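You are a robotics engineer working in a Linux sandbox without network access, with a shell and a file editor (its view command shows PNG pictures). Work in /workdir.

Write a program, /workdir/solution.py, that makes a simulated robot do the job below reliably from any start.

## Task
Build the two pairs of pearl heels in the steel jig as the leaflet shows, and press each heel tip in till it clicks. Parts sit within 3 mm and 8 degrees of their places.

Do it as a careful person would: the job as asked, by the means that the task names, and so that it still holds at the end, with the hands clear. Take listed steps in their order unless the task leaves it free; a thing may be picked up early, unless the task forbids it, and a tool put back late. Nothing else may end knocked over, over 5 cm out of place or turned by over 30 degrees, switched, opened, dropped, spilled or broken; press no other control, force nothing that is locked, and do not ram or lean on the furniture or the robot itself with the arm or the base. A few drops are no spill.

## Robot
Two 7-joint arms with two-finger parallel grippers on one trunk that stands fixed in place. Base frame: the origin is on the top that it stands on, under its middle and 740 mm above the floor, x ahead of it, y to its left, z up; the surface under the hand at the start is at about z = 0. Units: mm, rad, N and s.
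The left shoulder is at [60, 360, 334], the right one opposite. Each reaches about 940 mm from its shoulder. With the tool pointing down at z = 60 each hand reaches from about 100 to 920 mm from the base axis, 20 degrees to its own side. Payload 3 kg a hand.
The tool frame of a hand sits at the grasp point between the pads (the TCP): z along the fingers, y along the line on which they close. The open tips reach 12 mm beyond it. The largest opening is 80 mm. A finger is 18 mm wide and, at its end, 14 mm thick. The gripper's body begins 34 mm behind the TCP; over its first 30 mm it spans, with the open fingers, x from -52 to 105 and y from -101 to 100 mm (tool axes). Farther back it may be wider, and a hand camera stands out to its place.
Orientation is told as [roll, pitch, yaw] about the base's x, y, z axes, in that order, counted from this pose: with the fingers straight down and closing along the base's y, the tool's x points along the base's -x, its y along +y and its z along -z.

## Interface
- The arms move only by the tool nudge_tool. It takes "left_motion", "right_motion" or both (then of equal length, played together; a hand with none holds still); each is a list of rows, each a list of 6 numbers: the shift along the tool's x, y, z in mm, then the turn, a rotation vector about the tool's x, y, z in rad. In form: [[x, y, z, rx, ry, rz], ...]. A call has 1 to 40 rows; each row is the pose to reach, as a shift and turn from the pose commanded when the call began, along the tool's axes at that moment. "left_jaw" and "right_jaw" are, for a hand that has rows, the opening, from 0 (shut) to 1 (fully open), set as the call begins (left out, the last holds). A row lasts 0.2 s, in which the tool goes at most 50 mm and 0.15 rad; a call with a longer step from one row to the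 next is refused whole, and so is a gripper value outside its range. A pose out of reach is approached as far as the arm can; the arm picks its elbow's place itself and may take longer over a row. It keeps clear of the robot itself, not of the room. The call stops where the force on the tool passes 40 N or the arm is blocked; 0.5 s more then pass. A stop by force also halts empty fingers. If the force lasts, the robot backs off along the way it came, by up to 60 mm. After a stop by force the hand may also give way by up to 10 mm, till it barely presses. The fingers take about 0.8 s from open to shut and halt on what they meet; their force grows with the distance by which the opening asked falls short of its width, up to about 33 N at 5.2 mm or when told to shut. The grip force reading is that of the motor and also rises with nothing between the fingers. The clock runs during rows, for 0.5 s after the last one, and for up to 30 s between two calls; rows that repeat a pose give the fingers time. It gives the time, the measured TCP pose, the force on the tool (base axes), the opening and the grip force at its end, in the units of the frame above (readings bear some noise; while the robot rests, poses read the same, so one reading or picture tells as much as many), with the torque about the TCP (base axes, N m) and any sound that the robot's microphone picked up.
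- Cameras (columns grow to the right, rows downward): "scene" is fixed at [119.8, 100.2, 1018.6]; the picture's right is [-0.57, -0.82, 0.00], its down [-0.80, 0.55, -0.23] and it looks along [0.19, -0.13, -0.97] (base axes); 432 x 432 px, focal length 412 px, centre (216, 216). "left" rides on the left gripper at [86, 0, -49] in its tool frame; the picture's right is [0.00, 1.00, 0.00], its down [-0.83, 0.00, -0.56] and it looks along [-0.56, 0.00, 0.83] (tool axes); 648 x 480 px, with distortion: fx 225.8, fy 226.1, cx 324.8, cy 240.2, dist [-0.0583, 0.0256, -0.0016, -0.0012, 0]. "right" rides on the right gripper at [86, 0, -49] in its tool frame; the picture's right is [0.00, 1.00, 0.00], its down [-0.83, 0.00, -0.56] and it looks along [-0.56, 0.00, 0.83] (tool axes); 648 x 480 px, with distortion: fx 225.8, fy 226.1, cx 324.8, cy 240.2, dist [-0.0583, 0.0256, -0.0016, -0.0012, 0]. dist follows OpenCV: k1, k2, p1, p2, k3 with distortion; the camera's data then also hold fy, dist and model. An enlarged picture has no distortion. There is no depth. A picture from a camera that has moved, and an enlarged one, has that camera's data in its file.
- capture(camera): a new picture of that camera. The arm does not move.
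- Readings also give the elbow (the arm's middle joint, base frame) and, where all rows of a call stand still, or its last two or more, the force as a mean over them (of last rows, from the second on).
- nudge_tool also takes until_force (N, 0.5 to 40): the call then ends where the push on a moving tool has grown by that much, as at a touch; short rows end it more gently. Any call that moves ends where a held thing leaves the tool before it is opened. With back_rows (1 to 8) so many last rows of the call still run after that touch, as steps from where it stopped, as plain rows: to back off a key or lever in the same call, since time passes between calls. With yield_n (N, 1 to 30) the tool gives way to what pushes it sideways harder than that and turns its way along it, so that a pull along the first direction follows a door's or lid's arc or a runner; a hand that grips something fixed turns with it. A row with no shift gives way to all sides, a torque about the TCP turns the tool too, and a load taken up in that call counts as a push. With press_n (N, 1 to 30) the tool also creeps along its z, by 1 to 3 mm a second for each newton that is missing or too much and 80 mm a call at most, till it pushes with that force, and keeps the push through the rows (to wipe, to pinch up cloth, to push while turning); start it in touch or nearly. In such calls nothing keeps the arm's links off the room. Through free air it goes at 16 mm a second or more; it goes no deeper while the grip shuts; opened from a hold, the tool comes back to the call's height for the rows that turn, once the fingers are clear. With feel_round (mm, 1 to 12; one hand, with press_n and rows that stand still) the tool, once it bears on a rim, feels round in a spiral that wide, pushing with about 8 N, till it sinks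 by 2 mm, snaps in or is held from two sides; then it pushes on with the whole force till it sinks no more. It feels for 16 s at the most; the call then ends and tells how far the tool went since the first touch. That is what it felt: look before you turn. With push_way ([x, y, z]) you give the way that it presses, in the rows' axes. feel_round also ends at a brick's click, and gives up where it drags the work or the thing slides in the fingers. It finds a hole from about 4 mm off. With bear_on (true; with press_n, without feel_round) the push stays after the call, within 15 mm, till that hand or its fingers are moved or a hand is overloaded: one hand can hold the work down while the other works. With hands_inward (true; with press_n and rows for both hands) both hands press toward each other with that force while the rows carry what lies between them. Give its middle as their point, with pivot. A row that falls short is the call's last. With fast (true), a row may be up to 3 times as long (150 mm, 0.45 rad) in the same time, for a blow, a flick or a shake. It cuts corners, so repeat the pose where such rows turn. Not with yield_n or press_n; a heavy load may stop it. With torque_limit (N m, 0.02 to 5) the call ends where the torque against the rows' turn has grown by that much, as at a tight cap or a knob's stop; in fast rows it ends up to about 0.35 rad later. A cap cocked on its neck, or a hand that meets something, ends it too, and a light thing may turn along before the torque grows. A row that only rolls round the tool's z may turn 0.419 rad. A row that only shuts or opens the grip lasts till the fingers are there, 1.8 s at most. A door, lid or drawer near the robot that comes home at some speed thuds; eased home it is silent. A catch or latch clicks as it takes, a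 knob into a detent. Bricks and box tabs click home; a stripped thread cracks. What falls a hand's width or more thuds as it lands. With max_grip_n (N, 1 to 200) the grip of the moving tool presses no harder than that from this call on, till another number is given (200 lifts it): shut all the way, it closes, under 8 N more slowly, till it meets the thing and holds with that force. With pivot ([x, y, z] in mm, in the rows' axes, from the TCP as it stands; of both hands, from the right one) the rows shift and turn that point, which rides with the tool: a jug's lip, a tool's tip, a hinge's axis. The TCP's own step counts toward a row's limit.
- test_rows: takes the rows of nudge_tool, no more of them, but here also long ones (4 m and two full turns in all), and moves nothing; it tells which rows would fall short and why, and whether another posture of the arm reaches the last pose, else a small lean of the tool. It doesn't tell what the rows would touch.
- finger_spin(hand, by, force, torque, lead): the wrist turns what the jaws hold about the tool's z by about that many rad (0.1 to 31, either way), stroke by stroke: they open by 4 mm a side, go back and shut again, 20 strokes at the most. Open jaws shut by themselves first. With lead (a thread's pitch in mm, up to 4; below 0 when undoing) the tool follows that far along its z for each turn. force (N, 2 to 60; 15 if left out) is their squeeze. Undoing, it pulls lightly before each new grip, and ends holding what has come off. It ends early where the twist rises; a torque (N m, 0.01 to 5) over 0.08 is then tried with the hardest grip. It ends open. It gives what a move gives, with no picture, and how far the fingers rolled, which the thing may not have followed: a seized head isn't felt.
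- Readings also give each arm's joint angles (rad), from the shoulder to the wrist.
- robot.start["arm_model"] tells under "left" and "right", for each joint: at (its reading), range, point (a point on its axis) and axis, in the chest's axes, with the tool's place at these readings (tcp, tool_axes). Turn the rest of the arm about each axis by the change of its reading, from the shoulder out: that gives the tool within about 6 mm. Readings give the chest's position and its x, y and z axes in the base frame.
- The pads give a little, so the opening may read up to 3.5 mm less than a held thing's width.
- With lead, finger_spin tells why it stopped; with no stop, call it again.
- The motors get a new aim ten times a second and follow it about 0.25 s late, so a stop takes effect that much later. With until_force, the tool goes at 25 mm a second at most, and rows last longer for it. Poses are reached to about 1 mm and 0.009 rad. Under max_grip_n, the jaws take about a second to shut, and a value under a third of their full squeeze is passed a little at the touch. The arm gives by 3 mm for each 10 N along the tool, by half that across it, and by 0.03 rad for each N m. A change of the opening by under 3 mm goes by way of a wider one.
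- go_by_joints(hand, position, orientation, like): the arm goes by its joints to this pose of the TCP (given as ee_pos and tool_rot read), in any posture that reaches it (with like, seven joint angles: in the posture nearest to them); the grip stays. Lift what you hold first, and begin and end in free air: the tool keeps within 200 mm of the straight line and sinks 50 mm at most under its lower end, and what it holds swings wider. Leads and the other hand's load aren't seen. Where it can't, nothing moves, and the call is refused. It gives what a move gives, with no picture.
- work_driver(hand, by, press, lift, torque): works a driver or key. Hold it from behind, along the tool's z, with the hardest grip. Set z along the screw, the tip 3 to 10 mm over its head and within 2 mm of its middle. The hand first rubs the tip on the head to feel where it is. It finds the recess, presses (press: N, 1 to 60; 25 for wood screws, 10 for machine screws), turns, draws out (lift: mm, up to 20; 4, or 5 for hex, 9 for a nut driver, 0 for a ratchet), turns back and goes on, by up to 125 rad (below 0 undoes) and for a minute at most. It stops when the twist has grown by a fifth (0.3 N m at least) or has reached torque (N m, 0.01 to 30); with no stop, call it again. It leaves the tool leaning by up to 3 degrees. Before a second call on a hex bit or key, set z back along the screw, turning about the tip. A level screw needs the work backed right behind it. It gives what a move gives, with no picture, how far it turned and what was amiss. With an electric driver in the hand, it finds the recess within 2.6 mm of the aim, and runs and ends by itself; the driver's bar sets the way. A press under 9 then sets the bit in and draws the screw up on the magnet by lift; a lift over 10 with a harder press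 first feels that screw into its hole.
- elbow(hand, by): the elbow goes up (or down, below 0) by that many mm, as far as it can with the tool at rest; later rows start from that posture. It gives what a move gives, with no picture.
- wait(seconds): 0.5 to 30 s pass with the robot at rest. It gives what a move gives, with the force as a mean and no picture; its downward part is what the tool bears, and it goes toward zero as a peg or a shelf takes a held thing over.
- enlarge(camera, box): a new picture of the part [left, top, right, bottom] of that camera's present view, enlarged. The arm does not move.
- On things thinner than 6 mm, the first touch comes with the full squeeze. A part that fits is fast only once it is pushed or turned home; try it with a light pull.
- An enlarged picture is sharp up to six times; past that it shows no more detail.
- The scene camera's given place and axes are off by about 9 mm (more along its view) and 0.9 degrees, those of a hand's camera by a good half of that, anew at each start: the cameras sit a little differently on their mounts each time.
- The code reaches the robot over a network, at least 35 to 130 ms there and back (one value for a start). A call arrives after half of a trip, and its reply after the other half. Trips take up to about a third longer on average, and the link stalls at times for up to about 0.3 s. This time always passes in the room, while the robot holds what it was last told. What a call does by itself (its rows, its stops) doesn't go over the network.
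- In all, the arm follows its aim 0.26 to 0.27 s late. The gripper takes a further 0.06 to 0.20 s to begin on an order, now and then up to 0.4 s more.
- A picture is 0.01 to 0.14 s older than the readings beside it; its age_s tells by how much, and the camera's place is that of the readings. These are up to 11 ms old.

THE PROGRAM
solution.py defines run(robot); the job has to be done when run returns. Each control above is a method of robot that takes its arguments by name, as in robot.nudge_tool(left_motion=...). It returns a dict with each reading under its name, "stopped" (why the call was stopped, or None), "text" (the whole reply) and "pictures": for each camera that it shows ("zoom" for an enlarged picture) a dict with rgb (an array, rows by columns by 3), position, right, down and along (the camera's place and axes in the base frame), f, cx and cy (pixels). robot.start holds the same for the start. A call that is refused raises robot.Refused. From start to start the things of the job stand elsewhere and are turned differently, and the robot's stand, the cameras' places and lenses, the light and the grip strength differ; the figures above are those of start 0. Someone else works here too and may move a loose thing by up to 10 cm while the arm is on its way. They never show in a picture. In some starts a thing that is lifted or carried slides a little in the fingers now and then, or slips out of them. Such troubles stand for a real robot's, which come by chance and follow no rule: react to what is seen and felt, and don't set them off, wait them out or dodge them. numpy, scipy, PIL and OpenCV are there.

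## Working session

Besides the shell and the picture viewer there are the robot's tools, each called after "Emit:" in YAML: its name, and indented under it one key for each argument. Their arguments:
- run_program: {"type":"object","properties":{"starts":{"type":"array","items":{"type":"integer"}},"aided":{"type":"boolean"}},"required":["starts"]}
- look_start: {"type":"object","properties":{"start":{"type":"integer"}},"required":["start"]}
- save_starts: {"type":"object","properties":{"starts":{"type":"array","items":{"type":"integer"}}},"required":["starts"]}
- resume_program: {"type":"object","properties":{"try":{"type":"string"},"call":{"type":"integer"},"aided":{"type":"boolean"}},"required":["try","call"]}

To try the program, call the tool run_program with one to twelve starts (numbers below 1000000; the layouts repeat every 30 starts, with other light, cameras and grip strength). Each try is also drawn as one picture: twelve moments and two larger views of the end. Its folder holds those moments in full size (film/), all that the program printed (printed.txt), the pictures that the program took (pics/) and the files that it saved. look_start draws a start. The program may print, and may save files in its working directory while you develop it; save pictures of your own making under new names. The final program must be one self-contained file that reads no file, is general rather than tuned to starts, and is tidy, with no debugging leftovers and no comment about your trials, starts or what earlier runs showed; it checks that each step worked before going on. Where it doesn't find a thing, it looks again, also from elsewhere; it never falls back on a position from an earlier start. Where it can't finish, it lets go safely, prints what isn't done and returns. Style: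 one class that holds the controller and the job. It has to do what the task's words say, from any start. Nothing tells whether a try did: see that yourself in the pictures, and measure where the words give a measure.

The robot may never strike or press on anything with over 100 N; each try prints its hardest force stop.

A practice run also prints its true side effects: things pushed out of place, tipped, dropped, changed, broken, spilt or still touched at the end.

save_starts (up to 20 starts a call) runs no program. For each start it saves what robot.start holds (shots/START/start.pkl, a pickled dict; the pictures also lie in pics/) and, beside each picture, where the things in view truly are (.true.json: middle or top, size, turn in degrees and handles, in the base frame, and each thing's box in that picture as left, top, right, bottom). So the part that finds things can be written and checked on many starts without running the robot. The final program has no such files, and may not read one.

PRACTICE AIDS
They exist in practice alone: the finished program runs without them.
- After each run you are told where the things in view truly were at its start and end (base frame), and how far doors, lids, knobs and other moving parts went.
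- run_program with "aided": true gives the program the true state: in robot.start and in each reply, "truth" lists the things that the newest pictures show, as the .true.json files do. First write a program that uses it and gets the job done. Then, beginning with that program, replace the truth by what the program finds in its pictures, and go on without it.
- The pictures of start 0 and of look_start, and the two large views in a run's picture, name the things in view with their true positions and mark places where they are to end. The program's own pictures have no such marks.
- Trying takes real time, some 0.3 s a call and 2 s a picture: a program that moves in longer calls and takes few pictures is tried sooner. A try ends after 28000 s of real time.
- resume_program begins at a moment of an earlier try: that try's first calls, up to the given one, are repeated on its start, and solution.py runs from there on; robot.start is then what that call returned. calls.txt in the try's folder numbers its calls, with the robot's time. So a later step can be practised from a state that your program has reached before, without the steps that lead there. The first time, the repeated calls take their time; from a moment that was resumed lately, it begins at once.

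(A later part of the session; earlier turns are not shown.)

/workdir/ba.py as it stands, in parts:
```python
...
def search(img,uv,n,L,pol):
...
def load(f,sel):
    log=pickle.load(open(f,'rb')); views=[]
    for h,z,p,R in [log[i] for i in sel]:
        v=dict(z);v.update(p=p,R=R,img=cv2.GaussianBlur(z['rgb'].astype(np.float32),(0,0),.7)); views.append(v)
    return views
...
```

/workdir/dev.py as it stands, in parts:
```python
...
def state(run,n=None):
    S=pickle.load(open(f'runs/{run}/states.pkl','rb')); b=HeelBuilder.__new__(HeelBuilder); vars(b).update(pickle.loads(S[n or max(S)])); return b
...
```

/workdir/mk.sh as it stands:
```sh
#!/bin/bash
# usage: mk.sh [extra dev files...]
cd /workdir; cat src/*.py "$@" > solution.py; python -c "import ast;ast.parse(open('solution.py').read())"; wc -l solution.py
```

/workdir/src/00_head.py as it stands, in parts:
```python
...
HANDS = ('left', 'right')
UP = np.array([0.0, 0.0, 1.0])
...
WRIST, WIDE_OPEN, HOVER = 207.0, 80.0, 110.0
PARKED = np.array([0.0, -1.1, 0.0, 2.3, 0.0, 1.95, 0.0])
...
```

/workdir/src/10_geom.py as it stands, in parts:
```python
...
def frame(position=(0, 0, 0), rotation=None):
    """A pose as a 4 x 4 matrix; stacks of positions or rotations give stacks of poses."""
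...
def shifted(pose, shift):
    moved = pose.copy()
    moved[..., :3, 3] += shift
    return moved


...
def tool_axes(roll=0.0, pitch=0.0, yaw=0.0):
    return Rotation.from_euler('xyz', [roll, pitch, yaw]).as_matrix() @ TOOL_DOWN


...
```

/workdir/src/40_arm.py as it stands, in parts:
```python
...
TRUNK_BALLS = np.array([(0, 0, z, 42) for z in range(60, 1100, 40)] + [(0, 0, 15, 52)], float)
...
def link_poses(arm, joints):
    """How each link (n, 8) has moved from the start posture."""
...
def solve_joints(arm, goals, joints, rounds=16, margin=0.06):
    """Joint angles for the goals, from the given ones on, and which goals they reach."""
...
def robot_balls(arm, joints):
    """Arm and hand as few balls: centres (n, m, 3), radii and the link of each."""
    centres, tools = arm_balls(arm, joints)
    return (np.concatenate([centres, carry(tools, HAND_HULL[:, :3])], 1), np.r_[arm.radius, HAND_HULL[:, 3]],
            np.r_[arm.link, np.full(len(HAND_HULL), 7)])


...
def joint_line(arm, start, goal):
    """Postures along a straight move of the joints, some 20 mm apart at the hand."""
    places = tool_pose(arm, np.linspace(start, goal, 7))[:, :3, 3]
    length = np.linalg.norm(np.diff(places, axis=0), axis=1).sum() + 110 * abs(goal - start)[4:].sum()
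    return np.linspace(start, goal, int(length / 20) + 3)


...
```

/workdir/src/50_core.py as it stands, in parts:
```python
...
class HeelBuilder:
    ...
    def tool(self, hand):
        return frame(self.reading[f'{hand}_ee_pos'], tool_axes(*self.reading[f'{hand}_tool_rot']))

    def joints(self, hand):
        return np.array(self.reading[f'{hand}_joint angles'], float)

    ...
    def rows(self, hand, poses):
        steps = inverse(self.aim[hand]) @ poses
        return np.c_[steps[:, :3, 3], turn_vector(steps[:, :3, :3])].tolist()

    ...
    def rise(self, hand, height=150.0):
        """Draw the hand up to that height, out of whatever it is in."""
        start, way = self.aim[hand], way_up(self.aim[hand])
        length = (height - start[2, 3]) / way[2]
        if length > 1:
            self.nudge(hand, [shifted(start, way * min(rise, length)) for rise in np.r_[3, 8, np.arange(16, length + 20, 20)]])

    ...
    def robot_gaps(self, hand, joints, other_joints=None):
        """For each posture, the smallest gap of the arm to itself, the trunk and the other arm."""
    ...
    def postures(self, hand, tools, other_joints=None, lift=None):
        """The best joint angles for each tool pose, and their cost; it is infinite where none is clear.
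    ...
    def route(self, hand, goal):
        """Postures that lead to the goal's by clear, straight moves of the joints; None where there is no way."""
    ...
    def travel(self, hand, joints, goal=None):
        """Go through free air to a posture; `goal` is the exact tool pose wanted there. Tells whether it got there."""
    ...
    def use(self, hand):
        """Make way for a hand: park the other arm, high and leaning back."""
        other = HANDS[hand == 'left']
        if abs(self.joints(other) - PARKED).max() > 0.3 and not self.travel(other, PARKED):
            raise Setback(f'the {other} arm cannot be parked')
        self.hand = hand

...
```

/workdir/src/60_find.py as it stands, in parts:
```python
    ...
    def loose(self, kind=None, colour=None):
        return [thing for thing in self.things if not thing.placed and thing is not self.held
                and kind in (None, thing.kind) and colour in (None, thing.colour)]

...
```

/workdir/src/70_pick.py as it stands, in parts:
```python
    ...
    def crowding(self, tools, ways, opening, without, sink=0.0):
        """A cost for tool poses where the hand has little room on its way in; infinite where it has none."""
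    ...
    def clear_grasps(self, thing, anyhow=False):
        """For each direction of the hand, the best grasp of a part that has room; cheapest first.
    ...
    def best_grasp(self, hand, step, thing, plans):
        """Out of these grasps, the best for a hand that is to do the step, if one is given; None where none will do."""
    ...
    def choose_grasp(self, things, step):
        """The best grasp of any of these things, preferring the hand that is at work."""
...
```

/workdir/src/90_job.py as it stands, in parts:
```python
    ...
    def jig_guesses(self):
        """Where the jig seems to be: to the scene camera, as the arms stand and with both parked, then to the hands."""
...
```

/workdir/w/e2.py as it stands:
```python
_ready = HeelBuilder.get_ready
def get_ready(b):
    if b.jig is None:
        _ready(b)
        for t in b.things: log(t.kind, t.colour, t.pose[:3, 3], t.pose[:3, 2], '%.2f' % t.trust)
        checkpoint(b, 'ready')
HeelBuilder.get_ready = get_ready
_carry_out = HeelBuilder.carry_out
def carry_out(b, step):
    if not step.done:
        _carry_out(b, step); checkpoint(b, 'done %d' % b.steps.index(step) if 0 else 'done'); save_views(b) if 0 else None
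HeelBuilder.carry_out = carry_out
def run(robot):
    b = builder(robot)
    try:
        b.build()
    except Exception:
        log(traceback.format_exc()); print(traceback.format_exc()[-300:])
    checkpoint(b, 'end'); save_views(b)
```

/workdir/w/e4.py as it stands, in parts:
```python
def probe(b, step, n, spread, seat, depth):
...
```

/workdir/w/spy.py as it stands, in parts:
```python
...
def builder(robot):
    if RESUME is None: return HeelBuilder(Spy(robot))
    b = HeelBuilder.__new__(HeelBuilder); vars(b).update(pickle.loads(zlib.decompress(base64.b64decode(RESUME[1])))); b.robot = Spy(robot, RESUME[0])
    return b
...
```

View /workdir/v/a.png

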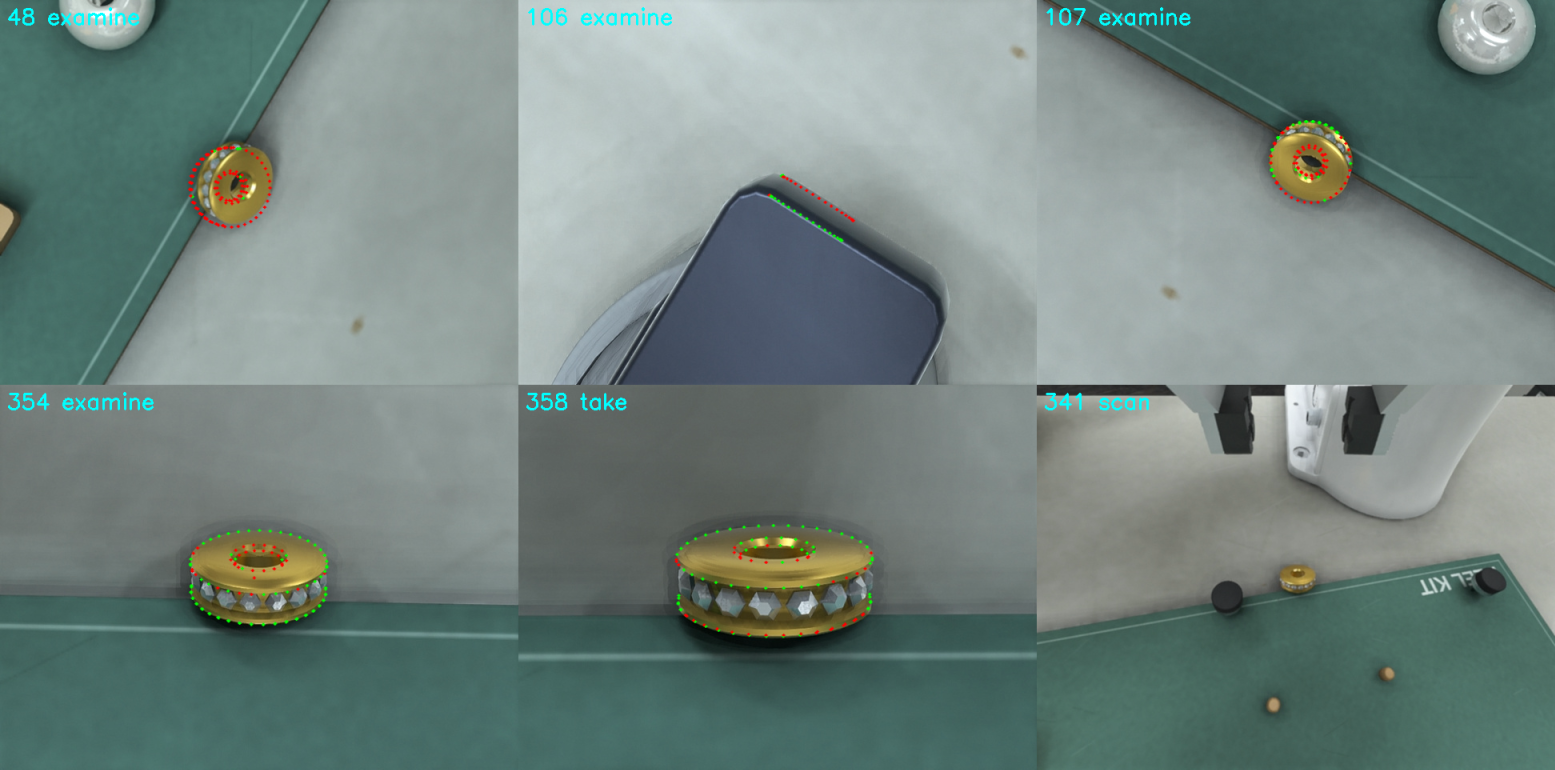

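```bash
cd /workdir && export OMP_NUM_THREADS=1 OPENBLAS_NUM_THREADS=1; cat > w/a.py <<'E'
from dev import *
def detail(b,hand,j):
    other=HANDS[hand=='left']
    c,r,l=robot_balls(b.arms[hand],j[None]); o,orr,ol=robot_balls(b.arms[other],b.joints(other))
    D=np.linalg.norm(c[0][:,None]-o[0],axis=2)-r[:,None]-orr; D[l<2]=999
    i,k=np.unravel_index(D.argmin(),D.shape)
    T=np.linalg.norm(c[0][:,None]-TRUNK_BALLS[:,:3],axis=2)-r[:,None]-TRUNK_BALLS[:,3]; T[l<2]=999
    print('  other arm %.1f'%D.min(),'link',l[i],c[0][i],r[i],'vs',ol[k],o[0][k],orr[k],'trunk %.1f'%T.min(), l[np.unravel_index(T.argmin(),T.shape)[0]],'gaps',b.robot_gaps(hand,j[None]))
for run,n in (('017_start7',339),('017_start2',307),('017_start8',None)):
    b=state(run,n)
    step=[s for s in b.steps if not s.done][0]
    plan=b.choose_grasp(b.loose(step.kind,step.colour),step)
    print(run,step.kind,plan.hand,b.hand,plan.tool[:3,3],plan.tool[:3,2],plan.tool[:3,0],'cost',plan.cost,plan.joints)
    j,ok=solve_joints(b.arms[plan.hand],plan.tool[None],plan.joints[None])
    detail(b,plan.hand,j[0]); detail(b,plan.hand,plan.joints)
    legs=b.route(plan.hand,plan.joints); print('  route',None if legs is None else len(legs), b.joints(plan.hand))
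    if legs:
        L=joint_line(b.arms[plan.hand],b.joints(plan.hand),legs[0]); print(b.robot_gaps(plan.hand,L).round())
    for h in b.mat:
        t=b.loose(step.kind,step.colour)[0]; p=b.best_grasp(h,step,t,b.clear_grasps(t)); print('  ',h,p and p.cost)
E
./py w/a.py
```

```text
017_start7 ring right right [167.22 245.25  20.51] [ 0.07  0.13 -0.99] [ 0.97 -0.24  0.04] cost 4.789884219470805 [ 1.03  0.43  0.36  2.13 -0.41  0.5  -1.2 ]
  other arm 27.6 link 7 [148.51 213.18 267.74] 48.0 vs 1 [ 60.31 292.   334.  ] 60.0 trunk 43.1 3 gaps [15.58]
  other arm 17.2 link 7 [147.47 202.45 342.  ] 48.0 vs 1 [ 60.31 292.   334.  ] 60.0 trunk 21.7 5 gaps [5.22]
  route 1 [ 0.95  0.25  0.04  2.27 -0.04  0.64 -0.85]
[125. 122. 118. 112. 105.  99.  92.  86.  80.  73.  67.  61.  55.  49.  43.  38.  28.  16.   5.]
   right 4.789884219470805
   left 8.261386116062583
017_start2 ring left left [ 199.43 -417.41   24.4 ] [-0.25 -0.07 -0.97] [ 0.93  0.26 -0.26] cost 3.6341832963360265 [ 1.07  1.11  0.51  0.95 -0.21  1.14 -1.46]
  other arm 38.7 link 7 [ 187.64 -373.95   26.33] 16.0 vs 0 [  58.14 -359.98   15.  ] 76.0 trunk 29.5 3 gaps [26.73]
  other arm 52.2 link 7 [ 192.79 -337.13  192.35] 23.0 vs 0 [  60.14 -359.98  180.  ] 60.0 trunk 39.3 3 gaps [39.28]
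  route 1 [ 1.06  0.5   0.04  1.85 -0.05  0.81 -0.45]
[82. 79. 77. 73. 70. 67. 64. 62. 60. 59. 56. 54. 52. 51. 49. 48. 47. 45. 43. 41. 40. 39. 39. 39.]
   left 3.6341832963360265
   right 8.146832472527265
017_start8 tip left left [ 193.67 -318.17   32.19] [-0.22 -0.13 -0.97] [ 0.82  0.5  -0.26] cost 14.048974841882625 [ 1.18  0.63  0.18  1.7   0.21  0.75 -1.43]
  other arm 39.9 link 7 [ 178.35 -327.52  104.29] 20.0 vs 0 [  60.24 -359.88   75.  ] 66.0 trunk 26.3 3 gaps [26.27]
  other arm 41.5 link 7 [ 178.35 -327.51  214.29] 20.0 vs 0 [  60.24 -359.88  230.  ] 62.0 trunk 41.2 3 gaps [29.46]
  route 2 [ 0.   -1.1   0.    2.3   0.    1.95 -0.  ]
[207. 214. 221. 224. 229. 233. 237. 242. 246. 251. 255. 259. 258. 256. 255. 254. 252. 250. 248. 245. 243. 240. 237. 234. 231. 228. 224. 221. 217. 213. 209.]
   left 2.048974841882626
   right 5.040441215179032
```

```bash
cd /workdir && cat > w/e5.py <<'E'

def run(robot):
    b = builder(robot); out = []
    b.jig = next(b.jig_guesses())
    rng = np.random.default_rng(int(b.reading['left_ee_pos'][0] * 10))
    for h in HANDS: b.rise(h, 380)
    t0 = time.time()
    for hand in HANDS:
        b.use(hand); n = 0
        while n < 110:
            side = rng.choice([-1, 1]); a = rng.uniform(-1.3, 1.3); r = rng.uniform(110, 260)
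            p = np.array([60 + r * np.cos(a), side * 360 + r * np.sin(a), rng.uniform(15, 50)])
            if rng.random() < .15: p[:2] = rng.uniform((120, -150), (220, 150))
            if p[0] < 120: continue
            tool = frame(p, tool_axes(0, rng.choice([0, .26, -.26, .52, -.52, .78, -.78]), rng.uniform(-3.14, 3.14)))[None]
            if not np.isfinite(b.crowding(tool, UP, 34, None, 50)[0]): continue
            j, c = b.postures(hand, tool, None, UP * HOVER)
            if not np.isfinite(c[0]): continue
            n += 1
            rec = dict(hand=hand, tool=tool[0], j=j[0], c=c[0], start=b.joints(hand), other=b.joints(HANDS[hand == 'left']))
            rec['route'] = b.route(hand, j[0])
            rec['ok'] = b.travel(hand, j[0], shifted(tool[0], UP * HOVER))
            rec['at'] = b.joints(hand)
            rec['text'] = b.robot.test_rows(**{f'{hand}_motion': b.rows(hand, tool)})['text'] if rec['ok'] else None
            out.append(rec)
            if not rec['ok'] and rec['route'] is None: b.travel(hand, PARKED)
    pickle.dump(dict(out=out, arms=b.arms, jig=b.jig), open('probe.pkl', 'wb'))
E
./mk.sh w/spy.py w/e2.py w/e5.py
```

```text
2083 solution.py
```

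Emit:
run_program:
  starts: [0,2]

```text
start 0: the program ran to its end; ended at 1234 s after 591 calls; force stops 0; side effects: none; picture: runs/018_start0/film.png
truly, at the start (base frame, mm): keeper plate middle [466.0, 4.0, 25.0], turned -90.0 degrees; pink heel block middle [182.0, 105.0, 39.0], turned -4.0 degrees; gold crystal ring middle [456.0, -176.0, 13.0], turned -65.0 degrees; white pearl middle [460.0, 362.0, 22.0], turned -112.0 degrees; pink heel block middle [316.0, -363.0, 39.0], turned -67.0 degrees; gold crystal ring middle [233.0, 319.0, 13.0], turned -46.0 degrees; white pearl middle [249.0, 136.0, 22.0], turned -73.0 degrees; silver heel block middle [270.0, -279.0, 43.0], turned -47.0 degrees; silver crystal ring middle [138.0, -12.0, 4.0], turned 174.0 degrees; grey pearl middle [372.0, -314.0, 22.0], turned 0.0 degrees; silver heel block middle [190.0, 285.0, 39.0], turned -3.0 degrees; silver crystal ring middle [411.0, -43.0, 13.0], turned -114.0 degrees; grey pearl middle [489.0, 272.0, 22.0], turned -122.0 degrees; heel tip middle [336.0, 327.0, 21.0], turned -26.0 degrees; heel tip middle [380.0, 307.0, 21.0], turned 134.0 degrees; heel tip middle [161.0, -210.0, 12.0], turned 9.0 degrees
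truly, at the end (base frame, mm): keeper plate middle [466.0, 4.0, 25.0], turned -90.0 degrees; pink heel block middle [182.0, 105.0, 39.0], turned -4.0 degrees; gold crystal ring middle [456.0, -176.0, 13.0], turned -65.0 degrees; white pearl middle [460.0, 362.0, 22.0], turned -112.0 degrees; pink heel block middle [316.0, -363.0, 39.0], turned -67.0 degrees; gold crystal ring middle [233.0, 319.0, 13.0], turned -46.0 degrees; white pearl middle [249.0, 136.0, 22.0], turned -73.0 degrees; silver heel block middle [270.0, -279.0, 43.0], turned -47.0 degrees; silver crystal ring middle [138.0, -12.0, 4.0], turned 174.0 degrees; grey pearl middle [372.0, -314.0, 22.0], turned 0.0 degrees; silver heel block middle [190.0, 285.0, 39.0], turned -3.0 degrees; silver crystal ring middle [411.0, -43.0, 13.0], turned -114.0 degrees; grey pearl middle [489.0, 272.0, 22.0], turned -122.0 degrees; heel tip middle [336.0, 327.0, 21.0], turned -26.0 degrees; heel tip middle [380.0, 307.0, 21.0], turned 134.0 degrees; heel tip middle [161.0, -210.0, 12.0], turned 9.0 degrees

start 2: the program ran to its end; ended at 1190 s after 561 calls; force stops 0; side effects: none; picture: runs/018_start2/film.png
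truly, at the start (base frame, mm): keeper plate middle [466.0, -296.0, 25.0], turned -90.0 degrees; pink heel block middle [473.0, 7.0, 39.0], turned 93.0 degrees; gold crystal ring middle [203.0, -417.0, 13.0], turned 1.0 degrees; white pearl middle [394.0, 100.0, 22.0], turned 15.0 degrees; pink heel block middle [137.0, -613.0, 30.0], turned 94.0 degrees; gold crystal ring middle [364.0, 46.0, 13.0], turned 95.0 degrees; white pearl middle [291.0, -641.0, 22.0], turned -145.0 degrees; silver heel block middle [362.0, -541.0, 39.0], turned -58.0 degrees; silver crystal ring middle [256.0, -1.0, 13.0], turned -24.0 degrees; grey pearl middle [195.0, -522.0, 22.0], turned 61.0 degrees; silver heel block middle [185.0, -45.0, 39.0], turned -53.0 degrees; silver crystal ring middle [456.0, -594.0, 13.0], turned -15.0 degrees; grey pearl middle [194.0, -138.0, 22.0], turned 43.0 degrees; heel tip middle [265.0, 18.0, 21.0], turned -95.0 degrees; heel tip middle [171.0, -239.0, 12.0], turned 103.0 degrees; heel tip middle [442.0, -552.0, 21.0], turned -165.0 degrees
truly, at the end (base frame, mm): keeper plate middle [466.0, -296.0, 25.0], turned -90.0 degrees; pink heel block middle [473.0, 7.0, 39.0], turned 93.0 degrees; gold crystal ring middle [203.0, -417.0, 13.0], turned 1.0 degrees; white pearl middle [394.0, 100.0, 22.0], turned 15.0 degrees; pink heel block middle [137.0, -613.0, 30.0], turned 94.0 degrees; gold crystal ring middle [364.0, 46.0, 13.0], turned 95.0 degrees; white pearl middle [291.0, -641.0, 22.0], turned -145.0 degrees; silver heel block middle [362.0, -541.0, 39.0], turned -58.0 degrees; silver crystal ring middle [256.0, -1.0, 13.0], turned -24.0 degrees; grey pearl middle [195.0, -522.0, 22.0], turned 61.0 degrees; silver heel block middle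 [185.0, -45.0, 39.0], turned -53.0 degrees; silver crystal ring middle [456.0, -594.0, 13.0], turned -15.0 degrees; grey pearl middle [194.0, -138.0, 22.0], turned 43.0 degrees; heel tip middle [265.0, 18.0, 21.0], turned -95.0 degrees; heel tip middle [171.0, -239.0, 12.0], turned 103.0 degrees; heel tip middle [442.0, -552.0, 21.0], turned -165.0 degrees
```

```bash
cd /workdir; export OMP_NUM_THREADS=1 OPENBLAS_NUM_THREADS=1; cat > w/a.py <<'E'
from dev import *
import re,collections
rows=[]
for s in (0,2):
    d=pickle.load(open(f'runs/018_start{s}/probe.pkl','rb')); arms=d['arms']
    for r in d['out']:
        h=r['hand']; o=HANDS[h=='left']
        jl,_=solve_joints(arms[h],r['tool'][None],r['j'][None])
        def det(j):
            c,rr,l=robot_balls(arms[h],j); oc,orr,ol=robot_balls(arms[o],r['other'])
            D=np.linalg.norm(c[0][:,None]-oc[0],axis=2)-rr[:,None]-orr
            T=np.linalg.norm(c[0][:,None]-TRUNK_BALLS[:,:3],axis=2)-rr[:,None]-TRUNK_BALLS[:,3]
            S=np.linalg.norm(c[0][:,None]-c[0],axis=2)-rr[:,None]-rr
            return [D[l>=2].min(),T[(l>=2)&(l<=3)].min(),T[(l>=4)&(l<=6)].min(),T[l==7].min(),S[l>=6][:,l<=2].min()]
        own=(r['tool'][1,3]>0)==(h=='left')
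        if r['route'] is None: res='noroute'
        elif not r['ok']: res='refused'
        elif 'short' in r['text']: res=re.search(r'row 1: ([^;]*);',r['text']).group(1)[-14:]+('/noposture' if 'no clear' in r['text'] else '')
        else: res='ok'
        rows.append((own,res,r['c'],np.array(det(r['j'])),np.array(det(jl)),r,h))
print(collections.Counter((o,r) for o,r,*_ in rows))
pickle.dump(rows,open('w/probe.pkl','wb'))
for o,res,c,a,b,r,h in sorted(rows,key=lambda x:(x[0],x[1])):
    if res!='ok' and res!='noroute': print(int(o),h[0],res[:9],'%.1f'%c,np.minimum(a,99).round().astype(int),np.minimum(b,99).round().astype(int),r['tool'][:3,3].round().astype(int),(re.search(r'short by ([\d.]+)',r['text']).group(1) if r['text'] else ''))
E
./py w/a.py | cut -c1-120 | head -110
```

```text
Counter({(np.True_, 'ok'): 161, (np.False_, 'ok'): 153, (np.True_, 'refused'): 36, (np.False_, 'noroute'): 22, (np.True_
0 l e robot's 0.9 [30 72 99 99 99] [31 67 99 99 99] [ 226 -214   35] 76.0
0 r e robot's 1.8 [16 75 99 99 99] [17 70 99 99 99] [229 358  25] 56.0
0 r e robot's 1.2 [29 99 85 99 99] [23 99 99 99 99] [167 209  31] 90.0
0 r e robot's 1.2 [23 80 11 99 99] [30 24 31 99 99] [173 215  17] 100.0
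0 r e robot's 1.2 [24 66 99 99 99] [25 60 99 99 99] [217 460  46] 85.0
0 l e robot's 1.2 [26 99 90 99 99] [37 99 77 99 99] [ 152 -259   42] 9.0
0 l e robot's 2.6 [25 99 99 99 99] [25 99 99 99 99] [ 224 -307   45] 58.0
0 l e robot's 0.4 [47 95 99 99 99] [40 73 99 99 99] [ 241 -304   47] 56.0
0 l e robot's 0.5 [42 78 99 99 99] [36 71 99 99 99] [ 161 -216   30] 88.0
0 l e robot's 1.7 [29 93 31 86 99] [32 42 37 87 99] [ 129 -194   29] 50.0
0 r e robot's 1.3 [23 95 99 99 99] [24 92 99 99 99] [219 297  48] 67.0
0 r e robot's 2.6 [26 99 32 99 99] [40 99 38 99 99] [144 249  42] 9.0
0 r e robot's 0.9 [34 99 31 99 99] [28 79 49 99 99] [167 200  26] 72.0
0 r e robot's 2.0 [22 99 99 99 99] [24 99 99 99 99] [202 342  32] 31.0
0 l refused 0.8 [42 32 82 99 99] [36 24 91 99 99] [ 285 -335   32] 
0 l refused 1.1 [24 51 99 99 99] [27 43 99 99 99] [ 187 -298   47] 
0 l refused 0.3 [49 72 99 99 99] [48 60 99 99 99] [ 217 -300   31] 
0 l refused 0.3 [62 69 99 99 99] [64 61 99 99 99] [ 234 -318   43] 
0 l refused 2.0 [16 11 79 99 99] [17  3 81 99 99] [ 205 -413   42] 
0 l refused 1.6 [28 16 73 99 99] [17 14 81 99 99] [ 170 -315   48] 
0 l refused 0.4 [41 70 99 99 99] [48 63 99 99 99] [ 245 -271   30] 
0 r refused 2.2 [43 99 17 99 99] [28 99 21 99 99] [156 264  26] 
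0 l refused 1.7 [16 52 28 99 99] [23  7 18 99 99] [ 132 -239   37] 
0 l refused 0.4 [43 45 98 99 99] [39 37 99 99 99] [ 219 -354   32] 
1 l  the shou 2.4 [99 99 86 99 56] [99 99 99 99 58] [222 189  27] 34.0
1 l  the shou 3.8 [99 99 99 99 32] [99 99 99 99 16] [261 301  31] 41.0
1 l  the shou 2.5 [99 99 99 99 45] [99 99 99 99 91] [250 196  26] 24.0
1 l  the shou 2.7 [99 99 41 42 56] [99 99 48 41 58] [133 105  43] 37.0
1 l  the shou 2.5 [99 99 70 34 91] [99 92 71 35 99] [133  52  21] 60.0
1 l e robot's 3.6 [99 99 99 99 25] [99 99 99 99 65] [154 517  39] 72.0
1 l e robot's 2.8 [99 99 99 99 38] [99 99 99 99 39] [245 260  30] 20.0
1 l e robot's 3.1 [99 99 99 99 39] [99 99 99 99 82] [281 460  33] 11.0
1 l e robot's 1.9 [99 99 44 36 58] [99 99 20 35 94] [133  82  40] 8.0
1 r e robot's 3.6 [99 99 99 99 24] [99 99 99 99 63] [ 192 -484   16] 95.0
1 r e robot's 2.0 [99 99 99 99 55] [99 99 99 99 73] [ 237 -404   46] 23.0
1 r e robot's 2.3 [99 99 99 35 64] [99 35 42 35 99] [175 -42  39] 60.0
1 r e robot's 4.5 [99 99 99 99 18] [99 99 99 99 30] [ 174 -513   19] 9.0
1 r e robot's 2.3 [99 99 99 99 62] [99 99 99 99 82] [ 286 -449   38] 12.0
1 r e robot's 3.1 [99 99 99 99 27] [99 99 99 99 69] [ 250 -367   26] 85.0
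1 r e robot's 2.0 [99 99 99 99 33] [99 99 99 99 49] [ 173 -226   48] 37.0
1 r e robot's 3.1 [99 99 99 99 28] [99 99 99 99 75] [ 235 -438   21] 87.0
1 r e robot's 2.9 [99 99 83 99 17] [99 99 74 99 12] [ 154 -157   45] 73.0
1 r e robot's 3.5 [99 99 99 99 30] [99 99 99 99 61] [ 242 -321   24] 87.0
1 r e robot's 2.0 [99 99 99 99 55] [99 99 99 99 81] [ 220 -433   30] 12.0
1 l e robot's 3.4 [99 99 74 99 43] [99 92 57 99 30] [196 199  38] 30.0
1 r e robot's 4.6 [99 99 99 99 17] [99 99 99 99 44] [ 200 -284   30] 82.0
1 r e robot's 2.0 [99 99 99 99 51] [99 99 99 99 31] [ 123 -467   46] 12.0
1 r e robot's 2.7 [99 99 99 99 24] [99 99 99 99 29] [ 225 -525   34] 69.0
1 r e robot's 3.7 [99 99 99 99 13] [99 99 99 99 40] [ 133 -551   49] 101.0
1 l e robot's 3.6 [99 99 99 99 25] [99 99 99 99 38] [229 298  21] 90.0
1 l e robot's 3.4 [99 99 99 99 28] [99 99 99 99 37] [249 369  18] 99.0
1 l e robot's 3.6 [99 99 99 99 21] [99 99 99 99 30] [236 379  29] 85.0
1 l e robot's 4.3 [99 99 27 99 30] [99 99 38 99 54] [140 189  43] 67.0
1 l e robot's 3.0 [99 99 99 99 37] [99 99 99 99 30] [261 310  25] 64.0
1 r e robot's 3.0 [99 99 99 99 21] [99 99 99 99 29] [ 126 -169   20] 105.0
1 r e robot's 3.2 [99 99 99 99 21] [99 99 99 99 20] [ 214 -503   44] 72.0
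1 l e robot's 5.2 [99 99 68 99 13] [99 99 64 99 12] [170 218  44] 69.0
1 l e robot's 4.2 [99 99 99 99 22] [99 99 99 99 30] [220 300  41] 76.0
1 r e robot's 3.5 [99 99 99 99 20] [99 99 99 99 14] [ 150 -514   24] 97.0
1 r e robot's 3.8 [99 99 99 99 26] [99 99 99 99 33] [ 237 -349   35] 75.0
1 l refused 1.9 [99 32 99 99 32] [99 70 99 99 26] [210 354  26] 
1 l refused 2.3 [99 99 99 99 55] [99 99 99 99 68] [160 229  44] 
1 l refused 2.2 [99 99 99 99 34] [99 99 99 99 23] [179 373  48] 
1 l refused 4.1 [99 99 99 99 11] [99 99 99 99 13] [242 323  30] 
1 r refused 2.1 [99 99 99 99 23] [99 99 99 99 32] [ 214 -361   42] 
1 r refused 3.0 [99 99 99 99  9] [99 99 99 99 20] [ 171 -438   42] 
1 r refused 2.0 [99 99 99 99 40] [99 99 99 99 26] [ 181 -343   21] 
1 r refused 1.9 [99 99 99 99 55] [99 99 99 99 71] [ 260 -216   38] 
1 r refused 3.8 [99 99 99 99 14] [99 99 99 99 20] [ 252 -346   21] 
1 r refused 2.9 [99 99 99 99 53] [99 99 99 99 66] [ 129 -568   43] 
1 r refused 2.9 [99 99 99 99 13] [99 99 63 99 41] [ 137 -120   30] 
1 r refused 6.6 [99 99 99 99  4] [99 99 99 99 32] [ 203 -494   36] 
1 r refused 5.0 [99 99 99 99  6] [99 99 99 99 14] [ 181 -267   19] 
1 r refused 1.9 [99 99 99 99 37] [99 99 99 99 29] [ 213 -350   43] 
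1 r refused 1.8 [99 99 99 99 31] [99 99 99 99 34] [ 185 -265   34] 
1 r refused 2.3 [99 99 99 99 21] [99 99 99 99 22] [ 202 -342   34] 
1 r refused 3.4 [99 99 99 99 16] [99 99 99 99 31] [ 255 -405   15] 
1 r refused 2.7 [99 99 99 99 34] [99 99 99 99 57] [ 235 -361   33] 
1 l refused 1.9 [99 99 99 51 58] [99 99 99 51 76] [168 116  41] 
1 l refused 1.9 [99 99 93 39 54] [99 99 94 36 82] [139 136  20] 
1 l refused 1.9 [99 99 85 35 56] [99 99 87 33 87] [129 132  21] 
1 l refused 2.9 [99 99 99 99 55] [99 99 99 99 60] [181 567  48] 
1 r refused 1.9 [99 49 99 99 29] [99 99 99 99 34] [ 152 -457   40] 
1 r refused 1.9 [99 99 99 99 54] [99 99 99 99 99] [ 196 -112   18] 
1 r refused 4.1 [99 99 99 99  6] [99 99 99 99 40] [ 240 -448   26] 
1 r refused 4.3 [99 99 99 99 19] [99 99 99 99 20] [ 134 -510   38] 
1 r refused 5.2 [99 99 99 99 18] [99 99 99 99 23] [ 224 -429   35] 
1 r refused 3.3 [99 99 99 99 12] [99 99 99 99 16] [ 272 -397   46] 
1 r refused 4.2 [99 99 99 99 10] [99 99 99 99 29] [ 253 -341   23] 
1 r refused 1.9 [99 99 99 98 43] [99 99 99 97 45] [ 150 -211   20] 
1 r refused 3.5 [99 99 99 99 14] [99 99 99 99 18] [ 230 -417   19] 
1 r refused 1.9 [99 99 99 99 54] [99 99 99 99 82] [ 144 -581   17] 
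1 r refused 2.0 [99 99 99 99 63] [99 99 99 99 72] [ 300 -431   48] 
1 r refused 3.6 [99 99 99 99 11] [99 99 99 99 44] [ 182 -526   29] 
1 r refused 1.6 [99 99 99 99 30] [99 99 99 99 52] [ 214 -352   31] 
1 r refused 3.6 [99 99 99 99 24] [99 99 99 99 21] [ 206 -342   39] 
```

```bash
cd /workdir && export OMP_NUM_THREADS=1 OPENBLAS_NUM_THREADS=1; cat > w/b.py <<'E'
from dev import *
import re,collections
rows=pickle.load(open('w/probe.pkl','rb'))
arms=pickle.load(open('runs/018_start0/probe.pkl','rb'))['arms']
def skel(arm,j):
    L=link_poses(arm,np.atleast_2d(j))[0]; T=L[7]@arm.tool
    P=lambda k,p:(L[k]@np.r_[p,1])[:3]
    sh=arm.points[1]; el=P(3,arm.points[3]); wr=P(5,arm.points[5]); fl=(T@[0,0,-WRIST,1])[:3]; tcp=T[:3,3]
    t=lambda *p:(T@np.r_[p,1])[:3]
    return dict(col=(sh*(1,1,0),sh),up=(sh,el),fore=(el,wr),wrist=(wr,fl),neck=(fl,t(0,0,-100)),hand=(t(0,0,-100),tcp),bar=(t(0,-80,-65),t(0,80,-65)),cam=(t(86,0,-60),t(86,0,-60)))
def sd(a,b):
    s=np.linspace(0,1,25)[:,None]
    return np.linalg.norm((a[0]+(a[1]-a[0])*s)[:,None]-(b[0]+(b[1]-b[0])*s),axis=2).min()
def feats(h,j,oj):
    A=skel(arms[h],j); O=skel(arms[HANDS[h=='left']],oj); tr=(np.zeros(3),np.array([0,0,1000.]))
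    f={}
    for k in ('up','fore','wrist','neck','hand','bar','cam'):
        f['trunk-'+k]=sd(A[k],tr)
        if k!='up':
            f['ocol-'+k]=sd(A[k],O['col']); f['oup-'+k]=sd(A[k],O['up'])
        if k not in('up','fore'): f['col-'+k]=sd(A[k],A['col'])
    return f
if __name__=='__main__':
    print(collections.Counter((bool(o),r) for o,r,*_ in rows))
    print([r['text'] for o,res,c,a,b,r,h in rows if 'shou' in res][:2])
    ok=[feats(h,r['at'],r['other']) for o,res,c,a,b,r,h in rows if r['ok']]
    okl=[feats(h,solve_joints(arms[h],r['tool'][None],r['at'][None])[0][0],r['other']) for o,res,c,a,b,r,h in rows if res=='ok']
    for k in ok[0]: print(k,np.sort([f[k] for f in ok])[[0,1,2,5,10]].round(),np.sort([f[k] for f in okl])[[0,1,2,5,10]].round())
    dj=np.array([r['at']-r['j'] for o,res,c,a,b,r,h in rows if r['ok']]); print(np.percentile(abs(dj),(50,90,99),0))
    print('at range',np.array([r['at'] for o,res,c,a,b,r,h in rows if r['ok']]).min(0),np.array([r['at'] for o,res,c,a,b,r,h in rows if r['ok']]).max(0),arms['left'].low,arms['left'].high)
E
./py w/b.py; grep REFUSED runs/018_start*/log.txt | cut -d' ' -f4-12 | cut -d'{' -f1 | sort | uniq -c
```

```text
Counter({(True, 'ok'): 161, (False, 'ok'): 153, (True, 'refused'): 36, (False, 'noroute'): 22, (True, "e robot's body"): 20, (False, "e robot's body/noposture"): 14, (True, "e robot's body/noposture"): 11, (False, 'refused'): 10, (True, 'noroute'): 8, (True, ' the shoulder)'): 5})
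['left hand would fall short: row 1 (row 1: joint 1, 6 at its end (1 is at the shoulder); short by 34.0 mm and 0.0 rad; another posture of the arm reaches the last pose)', 'left hand would fall short: row 1 (row 1: joint 5 at its end (1 is at the shoulder); short by 41.0 mm and 0.0 rad; another posture of the arm reaches the last pose)']
trunk-up [181. 186. 189. 198. 207.] [142. 143. 150. 157. 169.]
trunk-fore [111. 114. 117. 127. 135.] [ 96.  97. 101. 123. 133.]
ocol-fore [197. 204. 219. 224. 231.] [215. 219. 220. 227. 239.]
oup-fore [201. 204. 219. 224. 232.] [243. 245. 246. 249. 262.]
trunk-wrist [106. 110. 110. 118. 129.] [ 96. 101. 106. 117. 128.]
ocol-wrist [175. 186. 189. 196. 203.] [186. 192. 196. 203. 211.]
oup-wrist [175. 186. 191. 196. 203.] [219. 219. 220. 230. 234.]
col-wrist [157. 159. 160. 172. 180.] [163. 198. 201. 206. 219.]
trunk-neck [106. 110. 110. 126. 142.] [106. 110. 111. 126. 142.]
ocol-neck [172. 180. 186. 187. 193.] [180. 186. 186. 194. 203.]
oup-neck [172. 186. 191. 196. 203.] [219. 219. 220. 230. 234.]
col-neck [157. 158. 160. 170. 180.] [163. 198. 200. 206. 213.]
trunk-hand [127. 128. 129. 133. 140.] [127. 128. 128. 133. 140.]
ocol-hand [131. 136. 139. 158. 163.] [132. 146. 158. 161. 179.]
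oup-hand [189. 203. 204. 214. 219.] [271. 275. 275. 286. 292.]
col-hand [124. 143. 144. 157. 177.] [142. 143. 147. 182. 190.]
trunk-bar [ 75.  76.  84.  91. 105.] [ 74.  77.  85.  92. 108.]
ocol-bar [114. 120. 122. 130. 134.] [128. 132. 132. 136. 142.]
oup-bar [169. 173. 176. 181. 187.] [259. 269. 270. 273. 275.]
col-bar [105. 116. 117. 120. 136.] [136. 136. 137. 150. 159.]
trunk-cam [ 80. 101. 103. 109. 117.] [ 79. 100. 102. 111. 126.]
ocol-cam [103. 109. 113. 119. 135.] [122. 129. 134. 136. 153.]
oup-cam [141. 145. 147. 160. 167.] [235. 241. 241. 255. 274.]
col-cam [103. 118. 118. 129. 139.] [123. 129. 134. 151. 160.]
[[0.02 0.   0.02 0.   0.01 0.   0.01]
 [0.07 0.04 0.08 0.01 0.04 0.03 0.04]
 [0.2  0.08 0.2  0.02 0.12 0.07 0.15]]
at range [-2.79 -1.41 -1.88  0.84 -2.8  -0.56 -3.6 ] [2.6  1.37 2.45 2.99 2.81 1.97 2.03] [-2.86 -1.73 -2.86  0.1  -2.86 -0.58 -3.65] [2.86 1.73 2.86 3.04 2.86 3.12 2.08]
     45 it found no way there; nothing moved 
```

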